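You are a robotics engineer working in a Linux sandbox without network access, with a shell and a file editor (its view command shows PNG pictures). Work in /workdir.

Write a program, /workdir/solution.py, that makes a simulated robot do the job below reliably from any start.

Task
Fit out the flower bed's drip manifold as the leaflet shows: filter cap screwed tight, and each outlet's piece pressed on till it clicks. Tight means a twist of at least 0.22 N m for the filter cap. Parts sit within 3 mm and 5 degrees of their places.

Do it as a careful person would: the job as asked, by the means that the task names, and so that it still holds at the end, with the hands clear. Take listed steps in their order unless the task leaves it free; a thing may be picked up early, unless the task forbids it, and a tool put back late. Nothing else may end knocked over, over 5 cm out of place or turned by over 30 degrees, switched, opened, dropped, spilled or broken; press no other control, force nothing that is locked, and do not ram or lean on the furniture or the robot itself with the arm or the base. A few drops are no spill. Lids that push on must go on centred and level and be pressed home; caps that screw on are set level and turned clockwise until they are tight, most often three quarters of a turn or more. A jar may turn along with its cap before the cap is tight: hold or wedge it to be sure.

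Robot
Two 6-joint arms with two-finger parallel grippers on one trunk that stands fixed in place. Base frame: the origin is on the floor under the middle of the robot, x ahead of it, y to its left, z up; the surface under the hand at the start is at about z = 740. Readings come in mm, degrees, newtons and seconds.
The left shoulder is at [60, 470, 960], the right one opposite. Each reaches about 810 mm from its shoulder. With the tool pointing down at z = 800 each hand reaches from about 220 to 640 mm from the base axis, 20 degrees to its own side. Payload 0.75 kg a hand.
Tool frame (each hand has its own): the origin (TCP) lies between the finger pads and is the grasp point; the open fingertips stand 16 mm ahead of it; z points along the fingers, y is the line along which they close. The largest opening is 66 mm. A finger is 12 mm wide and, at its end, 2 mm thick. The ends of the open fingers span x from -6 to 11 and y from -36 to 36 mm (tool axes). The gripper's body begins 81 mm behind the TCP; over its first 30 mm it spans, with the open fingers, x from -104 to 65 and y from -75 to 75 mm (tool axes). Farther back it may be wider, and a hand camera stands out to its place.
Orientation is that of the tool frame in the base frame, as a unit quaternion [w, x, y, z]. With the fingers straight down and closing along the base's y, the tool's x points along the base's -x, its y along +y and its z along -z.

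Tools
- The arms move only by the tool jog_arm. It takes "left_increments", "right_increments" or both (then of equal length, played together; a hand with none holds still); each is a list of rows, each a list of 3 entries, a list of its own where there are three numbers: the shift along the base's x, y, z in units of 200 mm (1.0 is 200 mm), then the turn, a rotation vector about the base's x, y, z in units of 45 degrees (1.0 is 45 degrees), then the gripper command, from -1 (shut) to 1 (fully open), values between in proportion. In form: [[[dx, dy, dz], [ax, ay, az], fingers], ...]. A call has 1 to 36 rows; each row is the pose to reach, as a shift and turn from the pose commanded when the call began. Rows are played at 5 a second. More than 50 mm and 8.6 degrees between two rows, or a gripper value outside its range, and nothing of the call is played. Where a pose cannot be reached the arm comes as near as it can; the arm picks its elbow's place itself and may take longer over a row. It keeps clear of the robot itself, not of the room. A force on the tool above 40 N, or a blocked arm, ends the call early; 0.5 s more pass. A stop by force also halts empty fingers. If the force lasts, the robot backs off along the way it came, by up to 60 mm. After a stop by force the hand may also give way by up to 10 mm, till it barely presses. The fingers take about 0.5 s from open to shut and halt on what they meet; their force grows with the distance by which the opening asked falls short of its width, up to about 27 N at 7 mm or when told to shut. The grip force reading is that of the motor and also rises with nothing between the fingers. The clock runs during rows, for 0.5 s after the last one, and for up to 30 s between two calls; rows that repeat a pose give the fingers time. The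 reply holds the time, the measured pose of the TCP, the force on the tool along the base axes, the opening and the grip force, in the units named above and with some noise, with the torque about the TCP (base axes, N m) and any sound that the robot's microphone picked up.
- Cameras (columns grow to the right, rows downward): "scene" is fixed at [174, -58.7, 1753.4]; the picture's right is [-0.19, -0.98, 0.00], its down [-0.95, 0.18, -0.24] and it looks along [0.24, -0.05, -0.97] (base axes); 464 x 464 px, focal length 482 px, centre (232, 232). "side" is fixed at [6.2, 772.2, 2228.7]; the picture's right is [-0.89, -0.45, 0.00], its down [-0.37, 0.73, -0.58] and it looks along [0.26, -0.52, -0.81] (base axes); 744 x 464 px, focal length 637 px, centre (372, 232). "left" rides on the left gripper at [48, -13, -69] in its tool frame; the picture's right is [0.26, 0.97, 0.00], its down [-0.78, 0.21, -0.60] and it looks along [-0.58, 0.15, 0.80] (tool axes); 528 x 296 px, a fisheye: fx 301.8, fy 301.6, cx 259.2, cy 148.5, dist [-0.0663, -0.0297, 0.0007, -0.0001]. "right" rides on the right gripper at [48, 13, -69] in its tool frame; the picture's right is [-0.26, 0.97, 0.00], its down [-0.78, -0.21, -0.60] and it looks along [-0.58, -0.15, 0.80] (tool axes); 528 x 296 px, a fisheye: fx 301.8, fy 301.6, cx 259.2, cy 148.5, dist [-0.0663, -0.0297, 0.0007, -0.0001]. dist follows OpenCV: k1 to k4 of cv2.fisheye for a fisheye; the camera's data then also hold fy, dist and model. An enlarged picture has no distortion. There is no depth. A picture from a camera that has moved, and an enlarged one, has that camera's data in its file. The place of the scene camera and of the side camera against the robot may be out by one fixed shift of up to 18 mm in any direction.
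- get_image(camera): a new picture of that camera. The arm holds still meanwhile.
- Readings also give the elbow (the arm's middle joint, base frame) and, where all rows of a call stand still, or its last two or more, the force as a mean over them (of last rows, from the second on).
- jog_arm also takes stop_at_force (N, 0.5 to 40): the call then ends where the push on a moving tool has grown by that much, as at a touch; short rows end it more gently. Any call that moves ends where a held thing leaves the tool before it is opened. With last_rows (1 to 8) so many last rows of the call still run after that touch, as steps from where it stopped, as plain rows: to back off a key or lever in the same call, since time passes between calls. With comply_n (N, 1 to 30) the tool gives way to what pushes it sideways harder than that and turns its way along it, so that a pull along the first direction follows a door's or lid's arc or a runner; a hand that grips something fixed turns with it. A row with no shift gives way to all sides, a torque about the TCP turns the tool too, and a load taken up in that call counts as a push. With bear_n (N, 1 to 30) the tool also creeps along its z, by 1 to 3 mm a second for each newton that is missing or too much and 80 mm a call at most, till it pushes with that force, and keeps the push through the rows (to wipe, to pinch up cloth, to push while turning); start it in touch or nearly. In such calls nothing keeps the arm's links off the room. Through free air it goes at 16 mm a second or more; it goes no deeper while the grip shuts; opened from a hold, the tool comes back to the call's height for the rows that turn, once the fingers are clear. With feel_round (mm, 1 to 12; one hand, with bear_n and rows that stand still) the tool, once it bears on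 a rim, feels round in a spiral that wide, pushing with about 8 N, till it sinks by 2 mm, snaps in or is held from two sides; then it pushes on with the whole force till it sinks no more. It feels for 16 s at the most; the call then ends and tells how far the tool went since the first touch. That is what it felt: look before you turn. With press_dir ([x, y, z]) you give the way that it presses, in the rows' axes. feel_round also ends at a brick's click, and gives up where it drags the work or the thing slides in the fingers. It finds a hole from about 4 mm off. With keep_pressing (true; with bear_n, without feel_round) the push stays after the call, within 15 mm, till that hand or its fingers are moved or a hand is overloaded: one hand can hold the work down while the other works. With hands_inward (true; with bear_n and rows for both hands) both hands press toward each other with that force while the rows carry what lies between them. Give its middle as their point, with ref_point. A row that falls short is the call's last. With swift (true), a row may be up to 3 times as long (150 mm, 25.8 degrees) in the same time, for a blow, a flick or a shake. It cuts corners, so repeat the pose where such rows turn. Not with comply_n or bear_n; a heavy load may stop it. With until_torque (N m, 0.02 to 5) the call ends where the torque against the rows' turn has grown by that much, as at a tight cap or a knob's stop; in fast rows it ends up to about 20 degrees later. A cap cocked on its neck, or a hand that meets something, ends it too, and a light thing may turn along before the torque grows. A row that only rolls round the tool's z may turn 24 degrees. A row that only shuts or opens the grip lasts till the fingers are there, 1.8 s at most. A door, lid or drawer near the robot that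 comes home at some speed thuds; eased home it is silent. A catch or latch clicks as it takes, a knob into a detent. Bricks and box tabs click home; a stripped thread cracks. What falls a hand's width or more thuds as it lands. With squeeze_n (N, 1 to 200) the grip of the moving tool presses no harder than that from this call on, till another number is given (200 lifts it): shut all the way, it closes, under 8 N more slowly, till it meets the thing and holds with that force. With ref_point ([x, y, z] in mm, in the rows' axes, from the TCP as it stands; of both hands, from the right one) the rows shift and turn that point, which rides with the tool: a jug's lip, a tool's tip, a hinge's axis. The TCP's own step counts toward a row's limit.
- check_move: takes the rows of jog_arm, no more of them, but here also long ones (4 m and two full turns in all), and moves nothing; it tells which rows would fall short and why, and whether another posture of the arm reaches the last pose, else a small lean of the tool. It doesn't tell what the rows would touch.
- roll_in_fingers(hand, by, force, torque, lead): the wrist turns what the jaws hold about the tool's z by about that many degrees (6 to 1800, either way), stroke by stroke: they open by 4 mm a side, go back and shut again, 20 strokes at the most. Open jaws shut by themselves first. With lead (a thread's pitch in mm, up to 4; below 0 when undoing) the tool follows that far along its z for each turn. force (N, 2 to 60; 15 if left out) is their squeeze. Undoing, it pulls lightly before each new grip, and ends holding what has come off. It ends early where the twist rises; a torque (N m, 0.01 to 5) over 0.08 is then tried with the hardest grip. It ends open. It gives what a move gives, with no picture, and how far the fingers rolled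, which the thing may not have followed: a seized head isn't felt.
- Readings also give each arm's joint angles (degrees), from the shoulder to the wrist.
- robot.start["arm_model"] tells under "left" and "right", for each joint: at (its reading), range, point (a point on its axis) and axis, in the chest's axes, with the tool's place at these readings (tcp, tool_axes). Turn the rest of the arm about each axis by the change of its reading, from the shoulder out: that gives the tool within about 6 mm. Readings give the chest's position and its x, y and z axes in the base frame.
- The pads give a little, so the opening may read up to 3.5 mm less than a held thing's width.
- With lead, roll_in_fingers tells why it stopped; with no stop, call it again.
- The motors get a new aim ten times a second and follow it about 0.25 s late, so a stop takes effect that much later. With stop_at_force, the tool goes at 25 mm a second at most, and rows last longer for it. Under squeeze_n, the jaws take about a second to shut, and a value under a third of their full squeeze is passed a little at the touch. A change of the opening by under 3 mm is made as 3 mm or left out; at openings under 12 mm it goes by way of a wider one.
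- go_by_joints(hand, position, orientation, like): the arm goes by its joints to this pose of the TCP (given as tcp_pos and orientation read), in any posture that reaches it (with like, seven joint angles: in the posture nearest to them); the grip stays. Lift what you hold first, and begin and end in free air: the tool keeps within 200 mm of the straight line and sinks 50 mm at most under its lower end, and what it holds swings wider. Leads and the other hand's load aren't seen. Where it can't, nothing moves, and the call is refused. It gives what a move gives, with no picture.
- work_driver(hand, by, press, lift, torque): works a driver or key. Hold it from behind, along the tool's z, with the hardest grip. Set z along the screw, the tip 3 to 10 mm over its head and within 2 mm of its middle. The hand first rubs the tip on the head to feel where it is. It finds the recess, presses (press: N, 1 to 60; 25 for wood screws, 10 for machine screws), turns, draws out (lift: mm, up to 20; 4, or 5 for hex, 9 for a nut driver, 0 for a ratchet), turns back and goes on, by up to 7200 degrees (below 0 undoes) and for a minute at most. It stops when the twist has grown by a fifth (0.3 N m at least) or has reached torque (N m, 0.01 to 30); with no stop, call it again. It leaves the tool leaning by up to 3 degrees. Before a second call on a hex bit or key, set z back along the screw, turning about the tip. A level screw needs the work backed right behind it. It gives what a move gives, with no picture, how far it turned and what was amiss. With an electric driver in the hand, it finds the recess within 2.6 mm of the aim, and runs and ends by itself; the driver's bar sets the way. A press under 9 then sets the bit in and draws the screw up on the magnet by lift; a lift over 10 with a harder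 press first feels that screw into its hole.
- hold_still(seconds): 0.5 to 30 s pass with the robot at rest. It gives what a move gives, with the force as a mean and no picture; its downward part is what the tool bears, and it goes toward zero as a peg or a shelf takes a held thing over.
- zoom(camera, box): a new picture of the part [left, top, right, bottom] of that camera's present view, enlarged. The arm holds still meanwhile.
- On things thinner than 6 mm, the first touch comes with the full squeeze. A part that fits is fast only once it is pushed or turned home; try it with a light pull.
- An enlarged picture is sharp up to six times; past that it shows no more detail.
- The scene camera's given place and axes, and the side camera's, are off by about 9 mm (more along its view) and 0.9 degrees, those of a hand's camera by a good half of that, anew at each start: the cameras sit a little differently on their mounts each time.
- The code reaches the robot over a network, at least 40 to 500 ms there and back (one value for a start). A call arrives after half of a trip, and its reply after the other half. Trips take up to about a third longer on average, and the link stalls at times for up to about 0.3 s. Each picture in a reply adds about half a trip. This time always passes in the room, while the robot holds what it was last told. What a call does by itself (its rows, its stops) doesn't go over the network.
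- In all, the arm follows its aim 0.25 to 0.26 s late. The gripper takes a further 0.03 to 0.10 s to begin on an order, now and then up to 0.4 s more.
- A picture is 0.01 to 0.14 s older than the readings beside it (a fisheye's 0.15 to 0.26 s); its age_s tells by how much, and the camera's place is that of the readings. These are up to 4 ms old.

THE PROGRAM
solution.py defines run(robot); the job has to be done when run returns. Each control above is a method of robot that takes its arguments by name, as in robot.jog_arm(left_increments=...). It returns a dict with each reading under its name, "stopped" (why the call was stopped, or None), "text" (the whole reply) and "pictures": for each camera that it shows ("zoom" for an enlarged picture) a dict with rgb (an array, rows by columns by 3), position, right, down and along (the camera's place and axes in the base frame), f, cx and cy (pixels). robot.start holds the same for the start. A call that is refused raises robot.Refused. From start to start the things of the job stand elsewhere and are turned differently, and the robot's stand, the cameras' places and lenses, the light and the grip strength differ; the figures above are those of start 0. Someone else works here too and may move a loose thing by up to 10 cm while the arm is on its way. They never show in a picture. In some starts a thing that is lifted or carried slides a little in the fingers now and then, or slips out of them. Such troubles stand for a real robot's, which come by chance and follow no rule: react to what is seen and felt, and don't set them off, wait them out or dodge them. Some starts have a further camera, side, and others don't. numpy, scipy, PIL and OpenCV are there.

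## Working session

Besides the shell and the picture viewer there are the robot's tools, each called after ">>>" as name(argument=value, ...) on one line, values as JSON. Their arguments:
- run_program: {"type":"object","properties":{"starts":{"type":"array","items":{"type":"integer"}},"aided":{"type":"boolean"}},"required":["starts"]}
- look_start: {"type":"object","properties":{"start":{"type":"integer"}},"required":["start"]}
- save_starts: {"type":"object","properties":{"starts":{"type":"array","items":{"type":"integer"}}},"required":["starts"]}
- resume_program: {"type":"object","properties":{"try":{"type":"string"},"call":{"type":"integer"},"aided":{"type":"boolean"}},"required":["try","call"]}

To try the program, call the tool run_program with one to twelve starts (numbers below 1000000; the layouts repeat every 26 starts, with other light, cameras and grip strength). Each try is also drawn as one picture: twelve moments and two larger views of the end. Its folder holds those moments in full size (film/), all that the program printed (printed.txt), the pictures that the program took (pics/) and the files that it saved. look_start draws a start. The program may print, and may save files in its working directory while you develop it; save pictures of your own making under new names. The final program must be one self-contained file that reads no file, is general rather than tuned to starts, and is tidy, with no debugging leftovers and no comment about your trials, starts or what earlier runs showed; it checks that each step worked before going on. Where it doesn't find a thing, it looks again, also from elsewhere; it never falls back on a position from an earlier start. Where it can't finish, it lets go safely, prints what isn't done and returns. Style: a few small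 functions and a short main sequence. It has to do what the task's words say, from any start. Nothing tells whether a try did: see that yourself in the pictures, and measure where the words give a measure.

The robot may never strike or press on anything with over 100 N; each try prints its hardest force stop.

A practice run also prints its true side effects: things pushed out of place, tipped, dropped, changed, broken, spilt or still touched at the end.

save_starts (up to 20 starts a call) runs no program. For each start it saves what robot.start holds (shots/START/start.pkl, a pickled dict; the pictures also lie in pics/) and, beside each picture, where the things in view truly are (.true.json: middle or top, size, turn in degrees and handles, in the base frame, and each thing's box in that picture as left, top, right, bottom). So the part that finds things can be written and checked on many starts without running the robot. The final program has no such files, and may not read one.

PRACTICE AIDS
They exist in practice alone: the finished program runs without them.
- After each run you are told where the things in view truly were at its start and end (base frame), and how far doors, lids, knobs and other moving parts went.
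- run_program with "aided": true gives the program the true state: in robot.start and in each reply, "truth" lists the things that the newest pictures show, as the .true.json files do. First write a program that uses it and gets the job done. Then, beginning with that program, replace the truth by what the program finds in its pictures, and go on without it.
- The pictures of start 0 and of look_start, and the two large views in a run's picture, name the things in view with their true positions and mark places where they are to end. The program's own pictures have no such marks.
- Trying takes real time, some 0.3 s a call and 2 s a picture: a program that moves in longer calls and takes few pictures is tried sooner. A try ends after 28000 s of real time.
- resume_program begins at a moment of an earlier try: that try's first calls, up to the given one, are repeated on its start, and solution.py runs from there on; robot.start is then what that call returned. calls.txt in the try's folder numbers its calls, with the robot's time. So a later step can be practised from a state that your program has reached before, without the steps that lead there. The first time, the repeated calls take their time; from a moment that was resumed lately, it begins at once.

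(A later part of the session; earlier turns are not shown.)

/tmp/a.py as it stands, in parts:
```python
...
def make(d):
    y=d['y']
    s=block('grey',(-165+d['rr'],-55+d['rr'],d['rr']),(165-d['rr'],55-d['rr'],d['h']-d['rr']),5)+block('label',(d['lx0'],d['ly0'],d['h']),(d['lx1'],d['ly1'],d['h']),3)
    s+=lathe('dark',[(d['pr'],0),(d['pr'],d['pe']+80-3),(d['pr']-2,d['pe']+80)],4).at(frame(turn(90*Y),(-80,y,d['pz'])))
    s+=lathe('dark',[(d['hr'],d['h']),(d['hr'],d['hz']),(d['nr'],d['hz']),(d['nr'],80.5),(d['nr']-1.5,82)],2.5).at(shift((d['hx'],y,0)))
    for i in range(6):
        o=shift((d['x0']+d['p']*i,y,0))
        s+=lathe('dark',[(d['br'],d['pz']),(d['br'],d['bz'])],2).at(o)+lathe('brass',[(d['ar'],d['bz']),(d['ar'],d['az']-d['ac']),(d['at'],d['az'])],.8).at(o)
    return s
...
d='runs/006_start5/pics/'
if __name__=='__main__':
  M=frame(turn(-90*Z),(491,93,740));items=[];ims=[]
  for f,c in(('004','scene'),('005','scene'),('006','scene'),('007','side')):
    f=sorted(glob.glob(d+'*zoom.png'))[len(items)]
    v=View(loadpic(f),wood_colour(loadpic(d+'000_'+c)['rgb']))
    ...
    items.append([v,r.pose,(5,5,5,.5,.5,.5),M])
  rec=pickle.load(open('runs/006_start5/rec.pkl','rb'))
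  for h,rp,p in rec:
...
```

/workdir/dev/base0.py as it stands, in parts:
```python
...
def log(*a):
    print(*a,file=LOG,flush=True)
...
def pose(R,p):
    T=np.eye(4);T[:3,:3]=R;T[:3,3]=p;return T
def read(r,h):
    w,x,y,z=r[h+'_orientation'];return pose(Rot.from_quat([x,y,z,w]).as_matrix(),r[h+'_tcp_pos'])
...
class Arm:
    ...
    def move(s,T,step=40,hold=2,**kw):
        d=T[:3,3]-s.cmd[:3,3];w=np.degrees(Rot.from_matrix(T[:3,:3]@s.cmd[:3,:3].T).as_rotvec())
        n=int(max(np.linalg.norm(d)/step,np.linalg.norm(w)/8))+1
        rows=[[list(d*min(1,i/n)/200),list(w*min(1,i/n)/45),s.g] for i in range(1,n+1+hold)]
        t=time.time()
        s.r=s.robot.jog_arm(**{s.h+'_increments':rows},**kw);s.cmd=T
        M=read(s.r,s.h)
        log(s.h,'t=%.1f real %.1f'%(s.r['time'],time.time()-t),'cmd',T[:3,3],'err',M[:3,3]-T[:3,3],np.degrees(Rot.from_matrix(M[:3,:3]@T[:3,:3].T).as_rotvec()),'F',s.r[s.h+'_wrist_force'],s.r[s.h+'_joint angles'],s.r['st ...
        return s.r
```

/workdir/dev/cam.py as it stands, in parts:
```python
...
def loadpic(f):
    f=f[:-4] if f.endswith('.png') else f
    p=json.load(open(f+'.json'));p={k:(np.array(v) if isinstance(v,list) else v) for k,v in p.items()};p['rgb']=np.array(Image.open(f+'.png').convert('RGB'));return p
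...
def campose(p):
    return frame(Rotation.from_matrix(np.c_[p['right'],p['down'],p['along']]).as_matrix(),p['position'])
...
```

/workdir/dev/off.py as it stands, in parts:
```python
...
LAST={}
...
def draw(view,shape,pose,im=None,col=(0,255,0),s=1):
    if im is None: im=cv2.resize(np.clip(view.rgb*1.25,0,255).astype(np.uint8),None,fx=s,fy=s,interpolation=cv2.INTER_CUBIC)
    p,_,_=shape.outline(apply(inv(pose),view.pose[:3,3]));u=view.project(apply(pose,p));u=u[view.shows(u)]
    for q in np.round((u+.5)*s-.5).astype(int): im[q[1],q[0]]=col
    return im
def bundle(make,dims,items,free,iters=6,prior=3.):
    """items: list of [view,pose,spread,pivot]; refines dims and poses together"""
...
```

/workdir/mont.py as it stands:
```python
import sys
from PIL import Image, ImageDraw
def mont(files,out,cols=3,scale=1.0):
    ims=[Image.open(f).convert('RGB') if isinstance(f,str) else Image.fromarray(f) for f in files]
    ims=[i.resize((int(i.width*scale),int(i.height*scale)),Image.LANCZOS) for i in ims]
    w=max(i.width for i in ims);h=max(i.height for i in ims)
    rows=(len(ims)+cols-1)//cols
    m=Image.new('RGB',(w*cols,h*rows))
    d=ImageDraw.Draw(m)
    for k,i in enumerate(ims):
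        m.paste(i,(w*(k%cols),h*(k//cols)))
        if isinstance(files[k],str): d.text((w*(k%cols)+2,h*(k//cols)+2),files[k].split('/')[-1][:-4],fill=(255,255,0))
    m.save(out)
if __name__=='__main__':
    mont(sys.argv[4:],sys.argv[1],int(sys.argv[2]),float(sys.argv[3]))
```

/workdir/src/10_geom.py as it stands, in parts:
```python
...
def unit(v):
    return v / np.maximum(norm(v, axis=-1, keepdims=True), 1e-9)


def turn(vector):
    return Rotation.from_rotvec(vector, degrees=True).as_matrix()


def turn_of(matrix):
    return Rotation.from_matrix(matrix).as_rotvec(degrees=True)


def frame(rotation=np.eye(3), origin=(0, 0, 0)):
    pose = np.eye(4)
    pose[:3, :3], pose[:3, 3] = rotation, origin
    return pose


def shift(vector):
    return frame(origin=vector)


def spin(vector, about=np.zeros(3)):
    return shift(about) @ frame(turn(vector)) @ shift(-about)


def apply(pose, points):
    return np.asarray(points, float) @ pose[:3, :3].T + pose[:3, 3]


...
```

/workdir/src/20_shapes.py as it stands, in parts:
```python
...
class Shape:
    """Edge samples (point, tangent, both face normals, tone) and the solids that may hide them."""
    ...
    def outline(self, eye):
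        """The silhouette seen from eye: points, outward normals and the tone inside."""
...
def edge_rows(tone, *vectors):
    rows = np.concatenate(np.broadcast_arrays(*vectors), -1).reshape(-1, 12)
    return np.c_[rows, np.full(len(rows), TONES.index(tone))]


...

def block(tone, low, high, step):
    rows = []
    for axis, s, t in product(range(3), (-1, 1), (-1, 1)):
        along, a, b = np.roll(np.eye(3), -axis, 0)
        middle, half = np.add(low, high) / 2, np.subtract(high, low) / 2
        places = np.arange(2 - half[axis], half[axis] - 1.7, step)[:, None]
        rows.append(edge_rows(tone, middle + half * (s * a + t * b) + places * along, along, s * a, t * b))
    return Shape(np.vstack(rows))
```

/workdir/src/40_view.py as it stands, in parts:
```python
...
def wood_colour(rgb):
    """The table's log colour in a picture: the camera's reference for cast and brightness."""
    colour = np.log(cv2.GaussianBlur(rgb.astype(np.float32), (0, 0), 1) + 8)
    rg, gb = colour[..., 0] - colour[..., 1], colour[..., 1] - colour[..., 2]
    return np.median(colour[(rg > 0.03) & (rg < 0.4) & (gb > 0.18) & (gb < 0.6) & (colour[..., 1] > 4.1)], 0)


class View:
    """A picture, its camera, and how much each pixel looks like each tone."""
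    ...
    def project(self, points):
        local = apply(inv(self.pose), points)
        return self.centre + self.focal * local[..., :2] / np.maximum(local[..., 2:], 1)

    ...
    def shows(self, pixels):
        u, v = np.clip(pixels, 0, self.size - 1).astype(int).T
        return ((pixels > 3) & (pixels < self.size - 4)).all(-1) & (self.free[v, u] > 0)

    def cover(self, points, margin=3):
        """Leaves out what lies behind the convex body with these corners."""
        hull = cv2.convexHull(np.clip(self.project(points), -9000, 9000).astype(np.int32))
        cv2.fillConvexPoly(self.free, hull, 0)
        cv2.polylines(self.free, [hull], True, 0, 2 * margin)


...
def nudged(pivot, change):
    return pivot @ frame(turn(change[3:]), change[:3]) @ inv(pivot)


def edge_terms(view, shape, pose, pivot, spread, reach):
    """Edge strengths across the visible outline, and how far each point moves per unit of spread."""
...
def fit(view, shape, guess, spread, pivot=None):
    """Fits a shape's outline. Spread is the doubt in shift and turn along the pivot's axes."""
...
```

View /workdir/v/a.png

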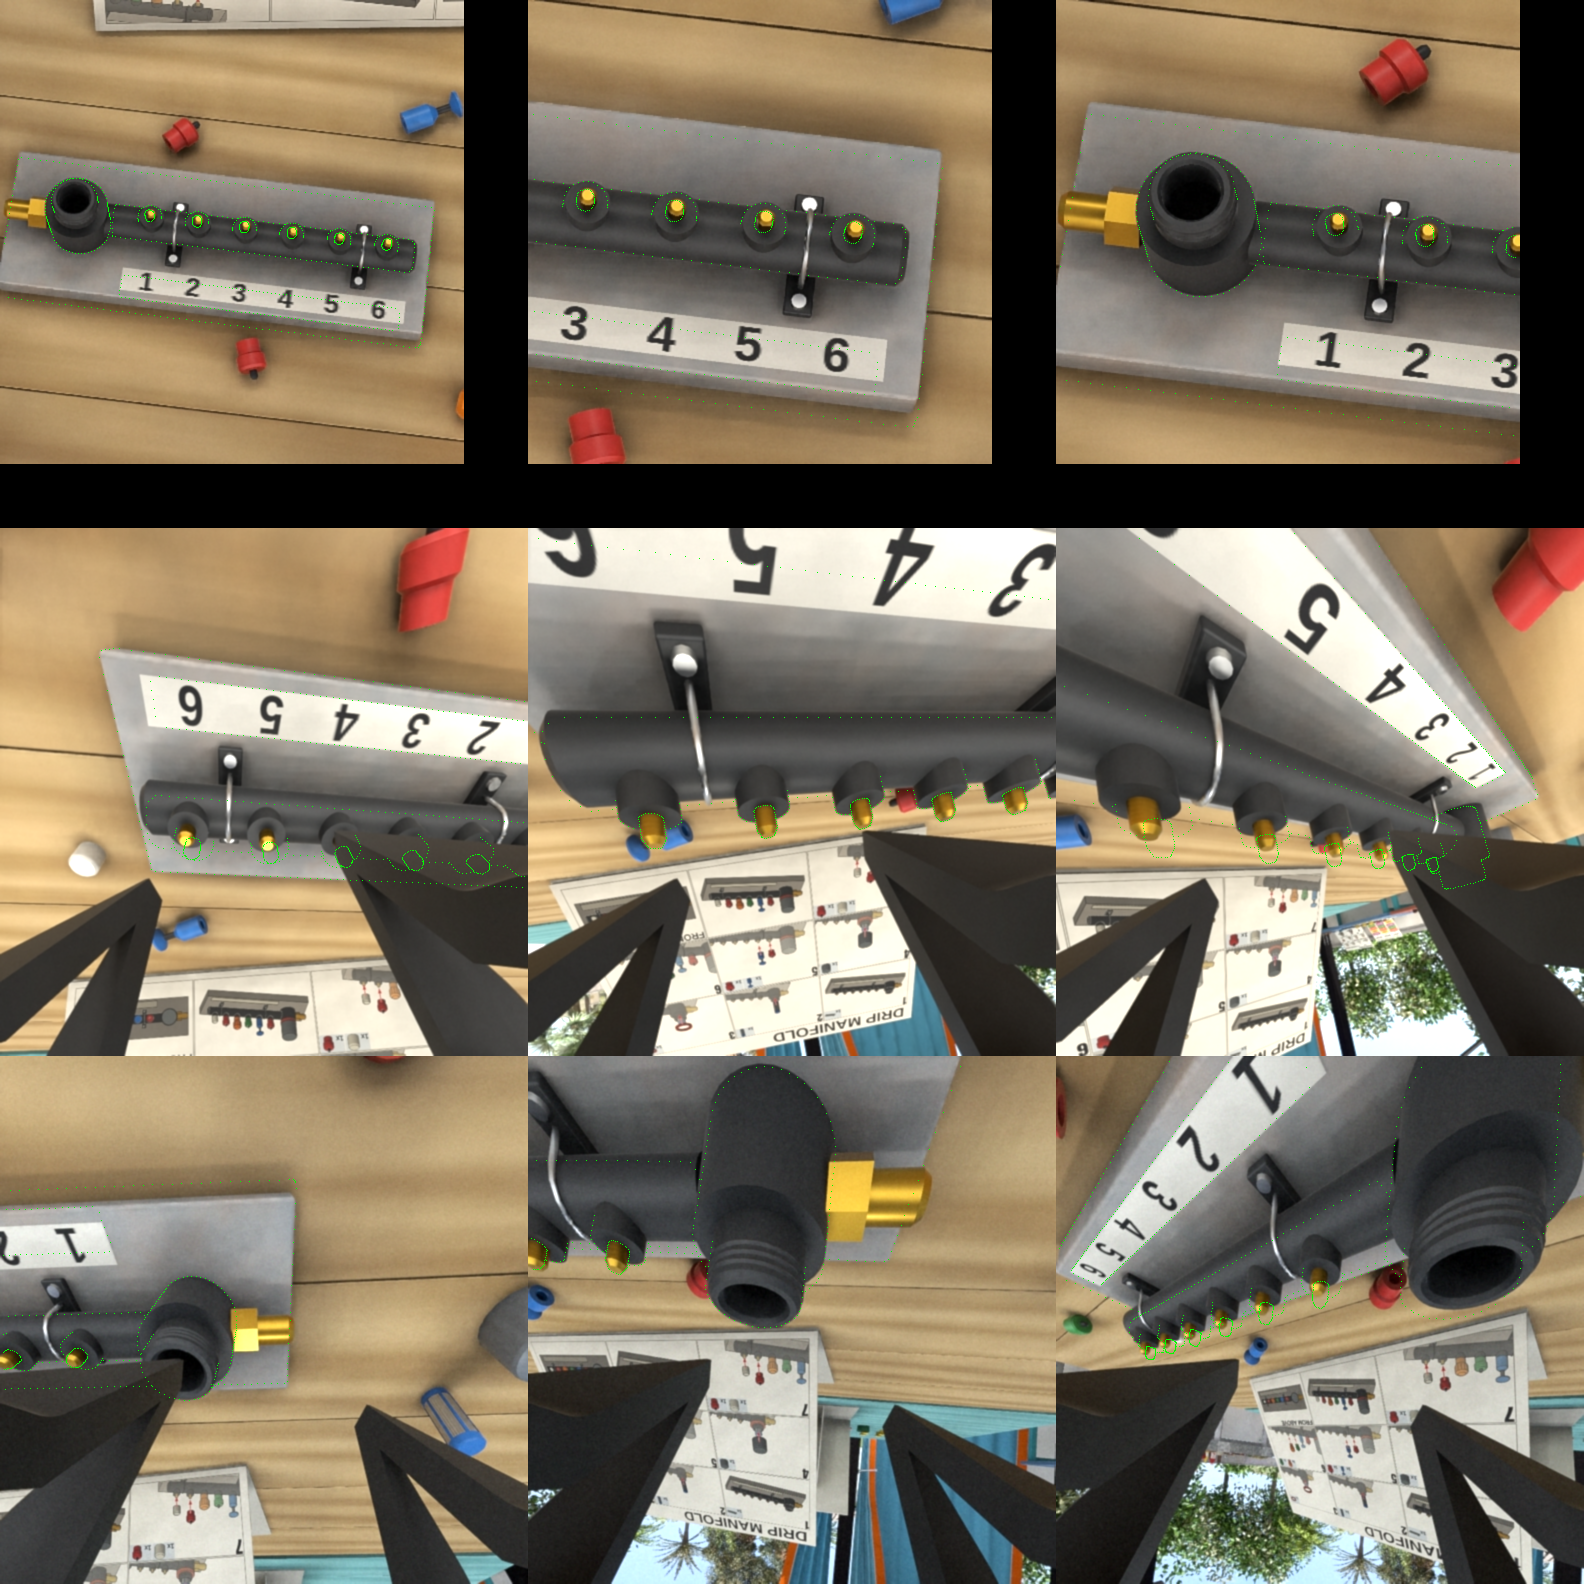

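```bash
cd /workdir; python3 - <<'E'
s=open('src/20_shapes.py').read()
s=s[:s.index('def block(')]+'''def box(xs, ys, zs):
    return np.array(list(product(xs, ys, zs)), float)


def block(tone, corners, step):
    """A six-sided solid from its eight corners, ordered as box() gives them."""
    rows, middle = [], corners.mean(0)
    for axis, i, j in product(range(3), (0, 1), (0, 1)):
        c = np.moveaxis(corners.reshape(2, 2, 2, 3), axis, 0)
        (start, end), normals = c[:, i, j], []
        for side in (c[0, 1 - i, j], c[0, i, 1 - j]):
            normal = unit(np.cross(end - start, side - start))
            normals.append(normal * np.sign(normal @ (start - middle)))
        count = int(norm(end - start) / step + 0.7)
        places = (np.arange(count)[:, None] + 0.5) / max(count, 1)
        rows.append(edge_rows(tone, start + places * (end - start), end - start, *normals))
    return Shape(np.vstack(rows))
'''
open('src/20_shapes.py','w').write(s)
E
cat >> dev/off.py <<'E'
def defish(p,f=300,n=528,cy=330):
    u,v=np.meshgrid((np.arange(n)+.5-264)/f,(np.arange(n)+.5-cy)/f);r=np.hypot(u,v);t=np.arctan(r);k=p['dist'];td=t*(1+k[0]*t**2+k[1]*t**4+k[2]*t**6+k[3]*t**8)
    im=cv2.remap(p['rgb'],(p['cx']-.5+p['f']*td*u/r).astype(np.float32),(p['cy']-.5+p['fy']*td*v/r).astype(np.float32),cv2.INTER_CUBIC,borderMode=cv2.BORDER_REPLICATE)
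    return {**p,'rgb':im,'f':f,'cx':264,'cy':cy}
def readp(r,h):
    w,x,y,z=r[h+'_orientation'];return frame(Rotation.from_quat([x,y,z,w]).as_matrix(),r[h+'_tcp_pos'])
E
cat > /tmp/f.py <<'E'
exec(open('/workdir/dev/off.py').read())
def make(d,w=66):
    c=np.vstack([box((d['x0'],d['x1']),(d['y0'],d['y1']),[16]),box((d['X0'],d['X1']),(d['Y0'],d['Y1']),[-16])]).reshape(2,2,2,3).transpose(1,2,0,3).reshape(8,3)+[0,w/2,0]
    s=block('dark',c,.5)+block('dark',c*[1,-1,1],.5)
    s.edges=s.edges[s.edges[:,2]>-15.5];return s
dims=dict(x0=-1,x1=9.5,y0=0,y1=2,X0=-19,X1=17.8,Y0=0,Y1=14.5)
V=[]
for s in range(26):
    st=pickle.load(open(f'shots/{s}/start.pkl','rb'))
    for h in('left','right'):
        p=st['pictures'][h];v=View(defish(p),wood_colour(p['rgb']));v.pose=inv(readp(st,h))@v.pose;v.tones=v.tones[:1].copy();V.append(v)
        if s<3:print(h,v.pose[:3,3],turn_of(v.pose[:3,:3]),p['f'],p['cx'],p['cy'],p['dist'])
for rep in range(3):
    items=[];ch=[]
    for v in V:
        r=fit(v,make(dims),frame(),(3,3,4,.35,.35,.35),v.pose);ch.append(np.r_[LAST['change'],r.share]);items.append([v,r.pose,(3,3,4,.05,.05,.05),v.pose])
    ch=np.array(ch);print(ch[::2].mean(0),ch[1::2].mean(0),ch.std(0),ch.min(0),ch.max(0))
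    if rep<2:bundle(make,dims,items,[k for k in dims if k not in('y0','x1')],5)
print(np.mean([i[1][:3,3] for i in items],0),np.std([i[1][:3,3] for i in items],0))
o=np.argsort(ch[:,6])
mont([draw(items[i][0],make(dims),items[i][1])[150:450] for i in(*o[:3],0,1,2)],'v/a.png',3)
E
python3 /tmp/f.py
```

```text
left [ 48.72 -12.74 -68.5 ] [-31.13 -24.09  72.42] 301.8 259.2 148.5 [-0.07 -0.03  0.   -0.  ]
right [ 47.43  12.18 -68.7 ] [-25.68 -33.42 100.9 ] 301.8 259.2 148.5 [-0.07 -0.03  0.   -0.  ]
left [ 47.39 -11.77 -68.36] [-31.13 -23.95  72.39] 301.8 259.2 148.5 [-0.07 -0.03  0.   -0.  ]
right [ 47.04  12.36 -67.03] [-25.66 -33.39 100.76] 301.8 259.2 148.5 [-0.07 -0.03  0.   -0.  ]
left [ 48.65 -12.59 -68.79] [-31.07 -23.88  72.37] 301.8 259.2 148.5 [-0.07 -0.03  0.   -0.  ]
right [ 47.82  12.47 -68.57] [-25.52 -33.25 100.74] 301.8 259.2 148.5 [-0.07 -0.03  0.   -0.  ]
[ 0.15  1.4  -0.8   0.45  0.08  0.1   0.43] [ 0.57  1.87  1.52  0.46 -0.06 -0.1   0.45] [2.7  3.04 4.75 0.14 0.11 0.25 0.06] [-5.95 -6.64 -9.24  0.07 -0.2  -0.5   0.28] [ 6.27 10.56 11.08  0.76  0.25  0.66  0.55]
{'x0': -0.42, 'x1': 9.5, 'y0': 0.0, 'y1': 1.77, 'X0': -11.43, 'X1': 16.16, 'Y0': 3.05, 'Y1': 15.84} [0.85 0.99 0.93 0.99 0.92 0.95 0.99 0.99 0.98 0.95 0.92 0.93 0.93 0.97 0.98 0.69 0.99 1.   0.97 0.92 0.51 0.99 0.98 0.92 0.89 0.67 0.95 0.94 0.98 0.97 0.89 0.95 0.9  0.97 0.95 0.99 0.98 0.99 0.98
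 0.98 0.92 0.97 0.97 0.89 0.96 0.98 0.98 0.98 0.94 0.98 0.94 0.89]
[0.34 0.32 0.04 0.29 0.03 0.01 0.94] [ 0.15  1.17  1.18  0.25 -0.05 -0.16  0.95] [2.83 2.81 5.92 0.19 0.15 0.31 0.05] [-6.79 -5.41 -9.98 -0.13 -0.3  -0.91  0.71] [ 7.43  9.78 14.6   0.78  0.32  0.87  0.99]
{'x0': -0.41, 'x1': 9.5, 'y0': 0.0, 'y1': 1.77, 'X0': -11.42, 'X1': 16.17, 'Y0': 3.0, 'Y1': 15.45} [0.86 0.99 0.93 0.99 0.92 0.98 1.   0.99 0.98 0.95 0.92 0.94 0.93 0.98 0.98 0.99 0.99 1.   0.97 0.92 0.87 1.   0.98 0.92 0.89 0.83 0.96 0.95 0.99 0.99 0.89 0.95 0.9  0.98 0.96 0.99 0.99 1.   0.99
 0.98 0.92 0.99 0.98 0.89 0.97 0.99 0.99 0.99 0.94 0.99 0.95 0.9 ]
[0.36 0.12 0.02 0.18 0.02 0.01 0.95] [ 0.13  0.97  1.15  0.14 -0.03 -0.16  0.95] [2.82 2.78 5.92 0.2  0.15 0.31 0.05] [ -6.75  -5.58 -10.01  -0.25  -0.29  -0.91   0.71] [ 7.44  9.49 14.58  0.71  0.33  0.87  0.99]
[-0.53  0.04  0.28] [4.72 2.63 4.78]
```

View /workdir/v/a.png

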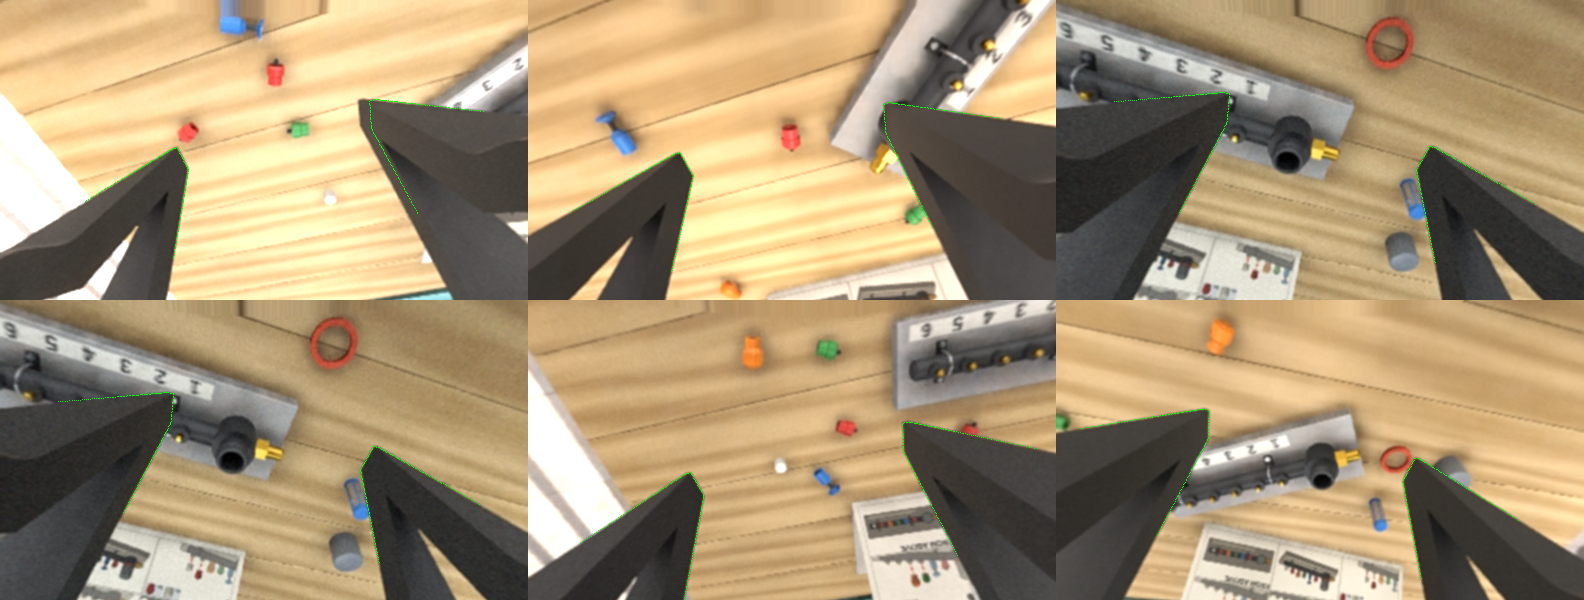

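```bash
cd /workdir; grep width runs/005_start5/log.txt | tr '\n' ' '; cat > /tmp/g.py <<'E'
exec(open('/tmp/f.py').read().split('V=[]')[0])
dims={'x0': -0.41, 'x1': 9.5, 'y0': 0.0, 'y1': 1.77, 'X0': -11.42, 'X1': 16.17, 'Y0': 3.0, 'Y1': 15.45}
d='runs/005_start5/pics/';W=[float(l.split()[1]) for l in open('runs/005_start5/log.txt') if l.startswith('width')]
st=pickle.load(open('shots/5/start.pkl','rb'));mounts={}
for rep in range(4):
  items=[];ims=[];k=0;ws=[]
  for h in('right','left'):
    fs=sorted(glob.glob(d+f'*{h}.png'));base=None
    for f in fs[1:]:
        p=loadpic(f);p0=st['pictures'][h];v=View(defish(p),wood_colour(p0['rgb']));v.pose=inv(readp(st,h))@campose(p0);w=W[k];k+=1
        if w<5:continue
        if base is None: base=fit(v,make(dims,w),frame(),(3,3,6,.35,.35,.35),v.pose).pose;mounts[h]=inv(base)@v.pose
        items.append((v,base,w))
  keys=[k for k in dims if k not in('y0','x1')]
  obs=[]
  for v,b,w in items:
    s_,off,mv,pix,_=edge_terms(v,make(dims,w),b,b,np.ones(6),0)
    p,out,_=make(dims,w).outline(apply(inv(b),v.pose[:3,3]));seen=v.shows(v.project(apply(b,p)));p=p[seen];out=out[seen]
    near=s_*np.exp(-.5*(off/3)**2);fo=off[near.argmax(1)];from scipy.spatial import cKDTree
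    obs.append((cKDTree(make(dims,w).edges[:,:3]).query(p)[1],out,fo*apply(inv(v.pose)@b,p)[:,2]/v.focal,near.max(1),w))
  A=[];B=[]
  for idx,out,fo,wt,w in obs:
    e0=make(dims,w).edges
    A.append(np.stack([((make({**dims,k:dims[k]+1e-4},w).edges-e0)[idx,:3]*out).sum(1)*1e4 for k in keys],1)*wt[:,None]);B.append(fo*wt)
  x=np.linalg.lstsq(np.vstack(A),np.concatenate(B),rcond=None)[0]
  for k,q in zip(keys,x):dims[k]+=q
  print({k:round(float(v),2) for k,v in dims.items()},[round(b.std(),2) for b in B])
pickle.dump(mounts,open('dev/mounts5.pkl','wb'));print(mounts)
E
python3 /tmp/g.py
cat > /tmp/m.py <<'E'
src=open('/tmp/a.py').read().split("if __name__")[0]
src=src.replace("block('grey',(-165+d['rr'],-55+d['rr'],d['rr']),(165-d['rr'],55-d['rr'],d['h']-d['rr']),5)+block('label',(d['lx0'],d['ly0'],d['h']),(d['lx1'],d['ly1'],d['h']),3)","block('grey',box((-165+d['rr'],165-d['rr']),(-55+d['rr'],55-d['rr']),(d['rr'],d['h']-d['rr'])),5)+block('label',box((d['lx0'],d['lx1']),(d['ly0'],d['ly1']),(d['h'],d['h']+.1)),3)")
exec(src)
dims.update(y=8,h=20,ly0=-48,ly1=-26,lx0=-72,lx1=148,bz=62,az=71,pz=44)
mounts=pickle.load(open('dev/mounts5.pkl','rb'))
FING=np.vstack([box((-.5,9.5),(0,2),[16]),box((-28,22),(0,23),[-32]),box((-33,31),(0,23),(-48,-56))])
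M=frame(turn(-90*Z),(491,93,740));items=[]
for f,c in zip(sorted(glob.glob(d+'*zoom.png')),('scene',)*3+('side',)):
    v=View(loadpic(f),wood_colour(loadpic(d+'000_'+c)['rgb']))
    r=fit(v,make(dims),M if len(items) in(0,3) else items[0][1],(15,15,8,.5,.5,1) if len(items) in(0,3) else (.3,.3,.3,.1,.1,.1))
    items.append([v,r.pose,(5,5,5,.3,.3,.5),M])
rec=pickle.load(open('runs/006_start5/rec.pkl','rb'));HV=[]
for h,rp,p in rec:
    T=readp(rp,h);v=View(p,wood_colour(loadpic(d+'000_'+h)['rgb']),T@mounts[h]);v.tones=v.tones[:4].copy()
    for s in(1,-1):v.cover(apply(T,(FING+[0,33,0])*[1,s,1]))
    HV.append((h,v,shift(T[:3,3])))
bundle(make,dims,items,list(dims),6,1.)
for rep in range(3):
  items=items[:4];out=[]
  for h,v,piv in HV:
    r=fit(v,make(dims),M,(8,8,8,3,3,3),piv);out.append((h,round(r.share,2),int(r.count),LAST['change']))
    items.append([v,r.pose,(3,3,3,1,1,1),piv])
  if rep<2:bundle(make,dims,items,list(dims),6)
for o,(h,rp,p) in zip(out,rec):print(*o,rp[h+'_joint angles'])
pickle.dump([i[1] for i in items[4:]],open('dev/poses6.pkl','wb'))
mont([draw(items[i][0],make(dims),items[i][1])[:400,:528] for i in(4,5,9,16,17,22)],'v/a.png',3)
E
python3 /tmp/m.py
```

```text
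width 66.1 0.0 width 43.0 0.2 width 22.0 0.1 width 0.0 25.5 width 66.1 0.0 width 43.0 0.1 width 22.0 0.0 width 0.0 25.7 {'x0': -0.4, 'x1': 9.5, 'y0': 0.0, 'y1': 1.95, 'X0': -11.68, 'X1': 16.01, 'Y0': 3.16, 'Y1': 15.94} [np.float64(0.06), np.float64(0.07), np.float64(0.09), np.float64(0.05), np.float64(0.07), np.float64(0.1)]
{'x0': -0.4, 'x1': 9.5, 'y0': 0.0, 'y1': 2.02, 'X0': -11.87, 'X1': 15.98, 'Y0': 3.24, 'Y1': 16.0} [np.float64(0.05), np.float64(0.05), np.float64(0.07), np.float64(0.05), np.float64(0.06), np.float64(0.1)]
{'x0': -0.4, 'x1': 9.5, 'y0': 0.0, 'y1': 2.08, 'X0': -12.0, 'X1': 15.93, 'Y0': 3.29, 'Y1': 16.13} [np.float64(0.05), np.float64(0.05), np.float64(0.07), np.float64(0.05), np.float64(0.06), np.float64(0.1)]
{'x0': -0.42, 'x1': 9.5, 'y0': 0.0, 'y1': 2.11, 'X0': -12.11, 'X1': 15.88, 'Y0': 3.32, 'Y1': 16.23} [np.float64(0.06), np.float64(0.05), np.float64(0.07), np.float64(0.05), np.float64(0.06), np.float64(0.1)]
{'right': array([[ -0.26,  -0.77,  -0.58,  45.73],
       [  0.97,  -0.21,  -0.15,  18.41],
       [ -0.  ,  -0.6 ,   0.8 , -68.48],
       [  0.  ,   0.  ,   0.  ,   1.  ]]), 'left': array([[  0.25,  -0.78,  -0.58,  46.45],
       [  0.97,   0.2 ,   0.15, -16.44],
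       [ -0.  ,  -0.6 ,   0.8 , -69.9 ],
       [  0.  ,   0.  ,   0.  ,   1.  ]])}
{'y': 8.29, 'rr': 0.4, 'h': 20.49, 'lx0': -69.66, 'lx1': 150.02, 'ly0': -48.56, 'ly1': -24.5, 'pr': 12.88, 'pe': 151.33, 'pz': 41.17, 'hr': 23.47, 'hz': 61.66, 'nr': 17.24, 'hx': -110.05, 'x0': -53.5, 'p': 36.0, 'br': 9.14, 'bz': 59.48, 'ar': 3.24, 'ac': 2.24, 'at': 2.53, 'az': 68.56} [0.35 0.31 0.31 0.66]
{'y': 2.52, 'rr': -0.65, 'h': 21.92, 'lx0': -70.94, 'lx1': 151.06, 'ly0': -53.02, 'ly1': -28.69, 'pr': 12.83, 'pe': 153.34, 'pz': 40.17, 'hr': 24.03, 'hz': 60.14, 'nr': 17.18, 'hx': -109.24, 'x0': -50.96, 'p': 36.3, 'br': 8.93, 'bz': 60.2, 'ar': 3.47, 'ac': 2.12, 'at': 2.35, 'az': 69.05} [0.31 0.29 0.28 0.7  0.67 0.78 0.78 0.75 0.26 0.72 0.7  0.74 0.77 0.69 0.76 0.78 0.34 0.69 0.68 0.74 0.4  0.7  0.75 0.71 0.73 0.63 0.68 0.72]
{'y': 0.33, 'rr': 0.52, 'h': 22.14, 'lx0': -69.9, 'lx1': 149.91, 'ly0': -54.74, 'ly1': -30.57, 'pr': 12.71, 'pe': 152.36, 'pz': 40.36, 'hr': 23.81, 'hz': 60.22, 'nr': 16.96, 'hx': -107.97, 'x0': -50.14, 'p': 35.98, 'br': 8.86, 'bz': 60.21, 'ar': 3.44, 'ac': 2.12, 'at': 2.35, 'az': 68.98} [0.25 0.28 0.2  0.79 0.77 0.79 0.78 0.78 0.84 0.81 0.77 0.82 0.82 0.73 0.82 0.82 0.68 0.69 0.69 0.74 0.73 0.75 0.79 0.77 0.78 0.7  0.75 0.77]
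right 0.77 347 [-2.37 -0.06 -1.71  0.36 -0.36 -0.72] [48.5, 61.3, 0.0, 29.3, -4.1, 80.4, 29.1]
right 0.79 354 [-4.81 -1.03 -3.09  0.22  0.03 -0.29] [55.6, 44.5, 0.0, 79.6, -63.6, 29.0, 84.9]
right 0.78 365 [-3.98 -0.74 -2.87  0.32  0.   -0.1 ] [58.9, 52.1, 0.0, 60.8, -52.0, 36.2, 73.1]
right 0.78 489 [-2.7  -0.27 -2.45  0.28 -0.37 -0.45] [56.2, 62.2, 0.0, 32.3, -18.8, 61.5, 40.9]
right 0.84 412 [-2.15 -0.67 -1.46  0.33 -0.37 -0.76] [46.9, 60.6, 0.0, 32.4, 1.6, 78.3, -3.4]
right 0.81 450 [-1.25 -4.21 -1.44 -0.   -0.84 -1.34] [46.7, 41.1, 0.0, 86.3, 36.0, 6.4, -38.0]
right 0.77 405 [-1.44 -2.71 -1.19  0.38 -0.25 -0.92] [51.2, 46.9, 0.0, 71.9, -0.1, 11.7, 0.8]
right 0.82 453 [-2.02 -1.27 -1.63  0.42 -0.31 -0.82] [51.3, 56.0, 0.0, 44.4, 0.8, 50.0, 0.4]
right 0.82 707 [-0.87 -0.47 -1.13  0.32 -0.49 -0.72] [45.1, 67.3, 0.0, 17.2, 7.1, 88.2, -34.7]
right 0.73 571 [-0.25 -3.6  -2.07 -0.2  -0.36 -1.57] [38.3, 46.7, 0.0, 75.4, 62.2, 37.2, -86.8]
right 0.82 489 [ 0.32 -3.47 -2.36 -0.11 -0.31 -1.46] [43.0, 52.2, 0.0, 60.7, 52.9, 37.0, -72.5]
right 0.82 563 [-0.85 -1.43 -1.42  0.22 -0.31 -1.05] [46.1, 63.1, 0.0, 30.6, 19.7, 63.0, -39.4]
left 0.68 165 [-2.14  1.5  -0.09 -2.42  0.87  6.53] [29.3, 24.6, 0.0, 93.3, -3.8, 52.8, 21.4]
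left 0.69 192 [-0.34  7.4  -2.28 -5.02  1.39  5.45] [37.5, 18.9, 0.0, 121.0, -105.9, 21.0, 125.4]
left 0.69 280 [-0.69  7.53 -3.07 -4.99  1.62  5.43] [44.1, 22.5, 0.0, 113.4, -91.1, 25.0, 114.7]
left 0.74 419 [-2.2   3.94 -1.7  -3.93  1.39  6.1 ] [40.7, 23.8, 0.0, 100.0, -27.4, 32.7, 50.6]
left 0.72 160 [-1.5   2.12  0.49 -2.69  0.93  6.35] [27.0, 24.9, 0.0, 92.9, 4.1, 53.0, -15.4]
left 0.76 453 [ 2.59  7.79 -0.07 -4.27  2.78  5.54] [24.3, 18.1, 0.0, 122.9, 123.7, 15.4, -135.0]
left 0.79 609 [ 2.25  7.56 -0.58 -4.25  3.16  5.39] [32.6, 20.2, 0.0, 117.3, 137.1, 9.6, -142.2]
left 0.78 536 [ 1.65  6.53 -0.28 -4.25  3.12  5.74] [32.8, 20.3, 0.0, 114.2, 80.0, 6.1, -84.7]
left 0.77 597 [ 1.55  2.77  2.18 -2.35  2.4   6.3 ] [20.3, 22.2, 0.0, 100.5, 29.0, 44.9, -68.0]
left 0.7 532 [ 7.11  7.36  2.   -2.84  4.71  4.29] [10.7, 27.6, 0.0, 115.8, 98.4, 52.8, -139.3]
left 0.75 540 [ 6.82  7.31  1.59 -2.9   4.91  4.46] [19.4, 29.2, 0.0, 113.0, 104.7, 47.5, -138.4]
left 0.78 594 [ 4.35  5.33  1.97 -2.54  4.17  5.6 ] [23.4, 27.1, 0.0, 105.7, 67.2, 35.3, -99.4]
```

View /workdir/v/a.png

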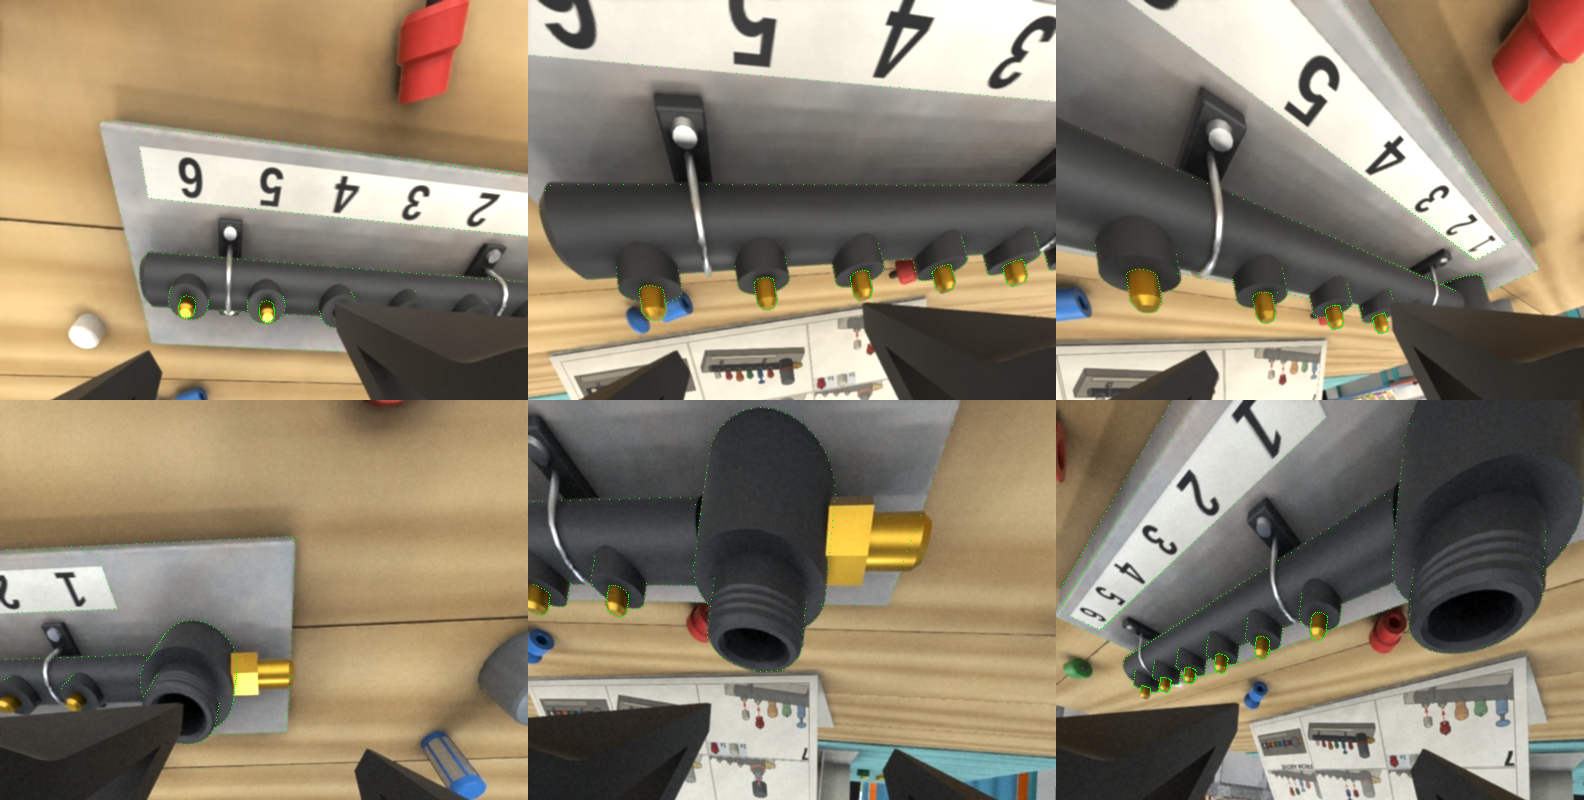

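```bash
cd /workdir
cat > /tmp/e.py <<'E'
exec(open('/workdir/dev/off.py').read())
rec=pickle.load(open('runs/006_start5/rec.pkl','rb'));P=pickle.load(open('dev/poses6.pkl','rb'));st=pickle.load(open('shots/5/start.pkl','rb'))
M=frame(turn(-90*Z),(491,93,740))
def fk(h,q):
    m=st['arm_model'][h];T=shift((0,0,960))
    for a,p,x,q0 in zip(m['axis'],m['point'],q,m['at']): T=T@spin(np.array(a)*(x-q0),np.array(p))
    return T@frame(np.array(m['tool_axes']).T,m['tcp'])
def dl(A,B): return np.r_[A[:3,3]-B[:3,3],turn_of(A[:3,:3]@B[:3,:3].T)]
for h in('right','left'):
    D=[(readp(r,h),np.array(r[h+'_joint angles']),M@inv(p)@readp(r,h)) for (hh,r,_),p in zip(rec,P) if hh==h]
    e=np.array([dl(T,fk(h,q)) for T,q,_ in D]);print(h,'read-fk',e.mean(0),e.std(0))
    for name,sj,stool in(('joints',2,0.001),('tool',.001,1),('both',.7,1)):
        sg=np.r_[[sj]*7,np.array([4,4,4,3,3,3])*stool,.5,.5,.1,.01,.01,.3]
        def res(x):
            x=x*sg
            return np.array([dl(nudged(M,x[13:])@Tt,T@inv(fk(h,q))@fk(h,q+x[:7])@frame(turn(x[10:13]),x[7:10])) for T,q,Tt in D])
        o=least_squares(lambda x:np.r_[(res(x)/[.5,.5,.5,.15,.15,.15]).ravel(),x],np.zeros(19));print('  ',name,res(o.x).std(0),(o.x*sg)[:13])
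E
python3 /tmp/e.py
cat > /tmp/p.py <<'E'
exec(open('/workdir/dev/off.py').read())
d='runs/004_start5/pics/';ims=[]
for f,c in(('003',(215,255)),('007',(207,255)),('014',(205,272)),('014',(132,97)),('035',(308,258)),('028',(294,226))):
    im=loadpic(d+f+'_zoom')['rgb'];im=cv2.resize(im[c[1]-90:c[1]+90,c[0]-90:c[0]+90],None,fx=2.5,fy=2.5,interpolation=cv2.INTER_CUBIC);ims.append(im)
mont(ims,'v/a.png',3)
E
python3 /tmp/p.py
```

```text
right read-fk [ 0.04 -0.12 -0.03 -0.01  0.    0.  ] [0.25 0.25 0.42 0.05 0.07 0.04]
   joints [0.67 0.26 0.46 0.08 0.15 0.07] [ 0.06  0.09 -0.   -0.58 -0.09  0.96  0.17 -0.    0.    0.   -0.    0.    0.  ]
   tool [0.9  1.39 0.74 0.28 0.24 0.42] [-0.   -0.   -0.   -0.   -0.    0.    0.   -3.05  0.58  0.47 -0.26  0.3  -0.17]
   both [0.37 0.22 0.33 0.12 0.14 0.07] [ 0.02  0.11 -0.   -0.58 -0.16  0.84 -0.   -1.37  0.27  0.55 -0.29  0.15 -0.06]
left read-fk [ 0.07  0.01  0.08 -0.01 -0.03 -0.  ] [0.32 0.19 0.38 0.05 0.04 0.05]
   joints [0.51 0.46 0.29 0.14 0.17 0.09] [ 0.69  0.01  0.    0.01 -2.11  0.06 -5.16 -0.   -0.    0.    0.    0.    0.  ]
   tool [1.82 2.23 1.92 0.35 0.63 0.62] [ 0.   -0.    0.    0.   -0.    0.   -0.   -0.75 -5.55  1.78 -0.69  0.52  6.  ]
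   both [0.16 0.26 0.25 0.11 0.13 0.09] [ 0.67  0.17  0.   -0.15 -2.06  0.01 -0.27 -1.73 -0.2   0.48  0.1   0.22  5.  ]
```

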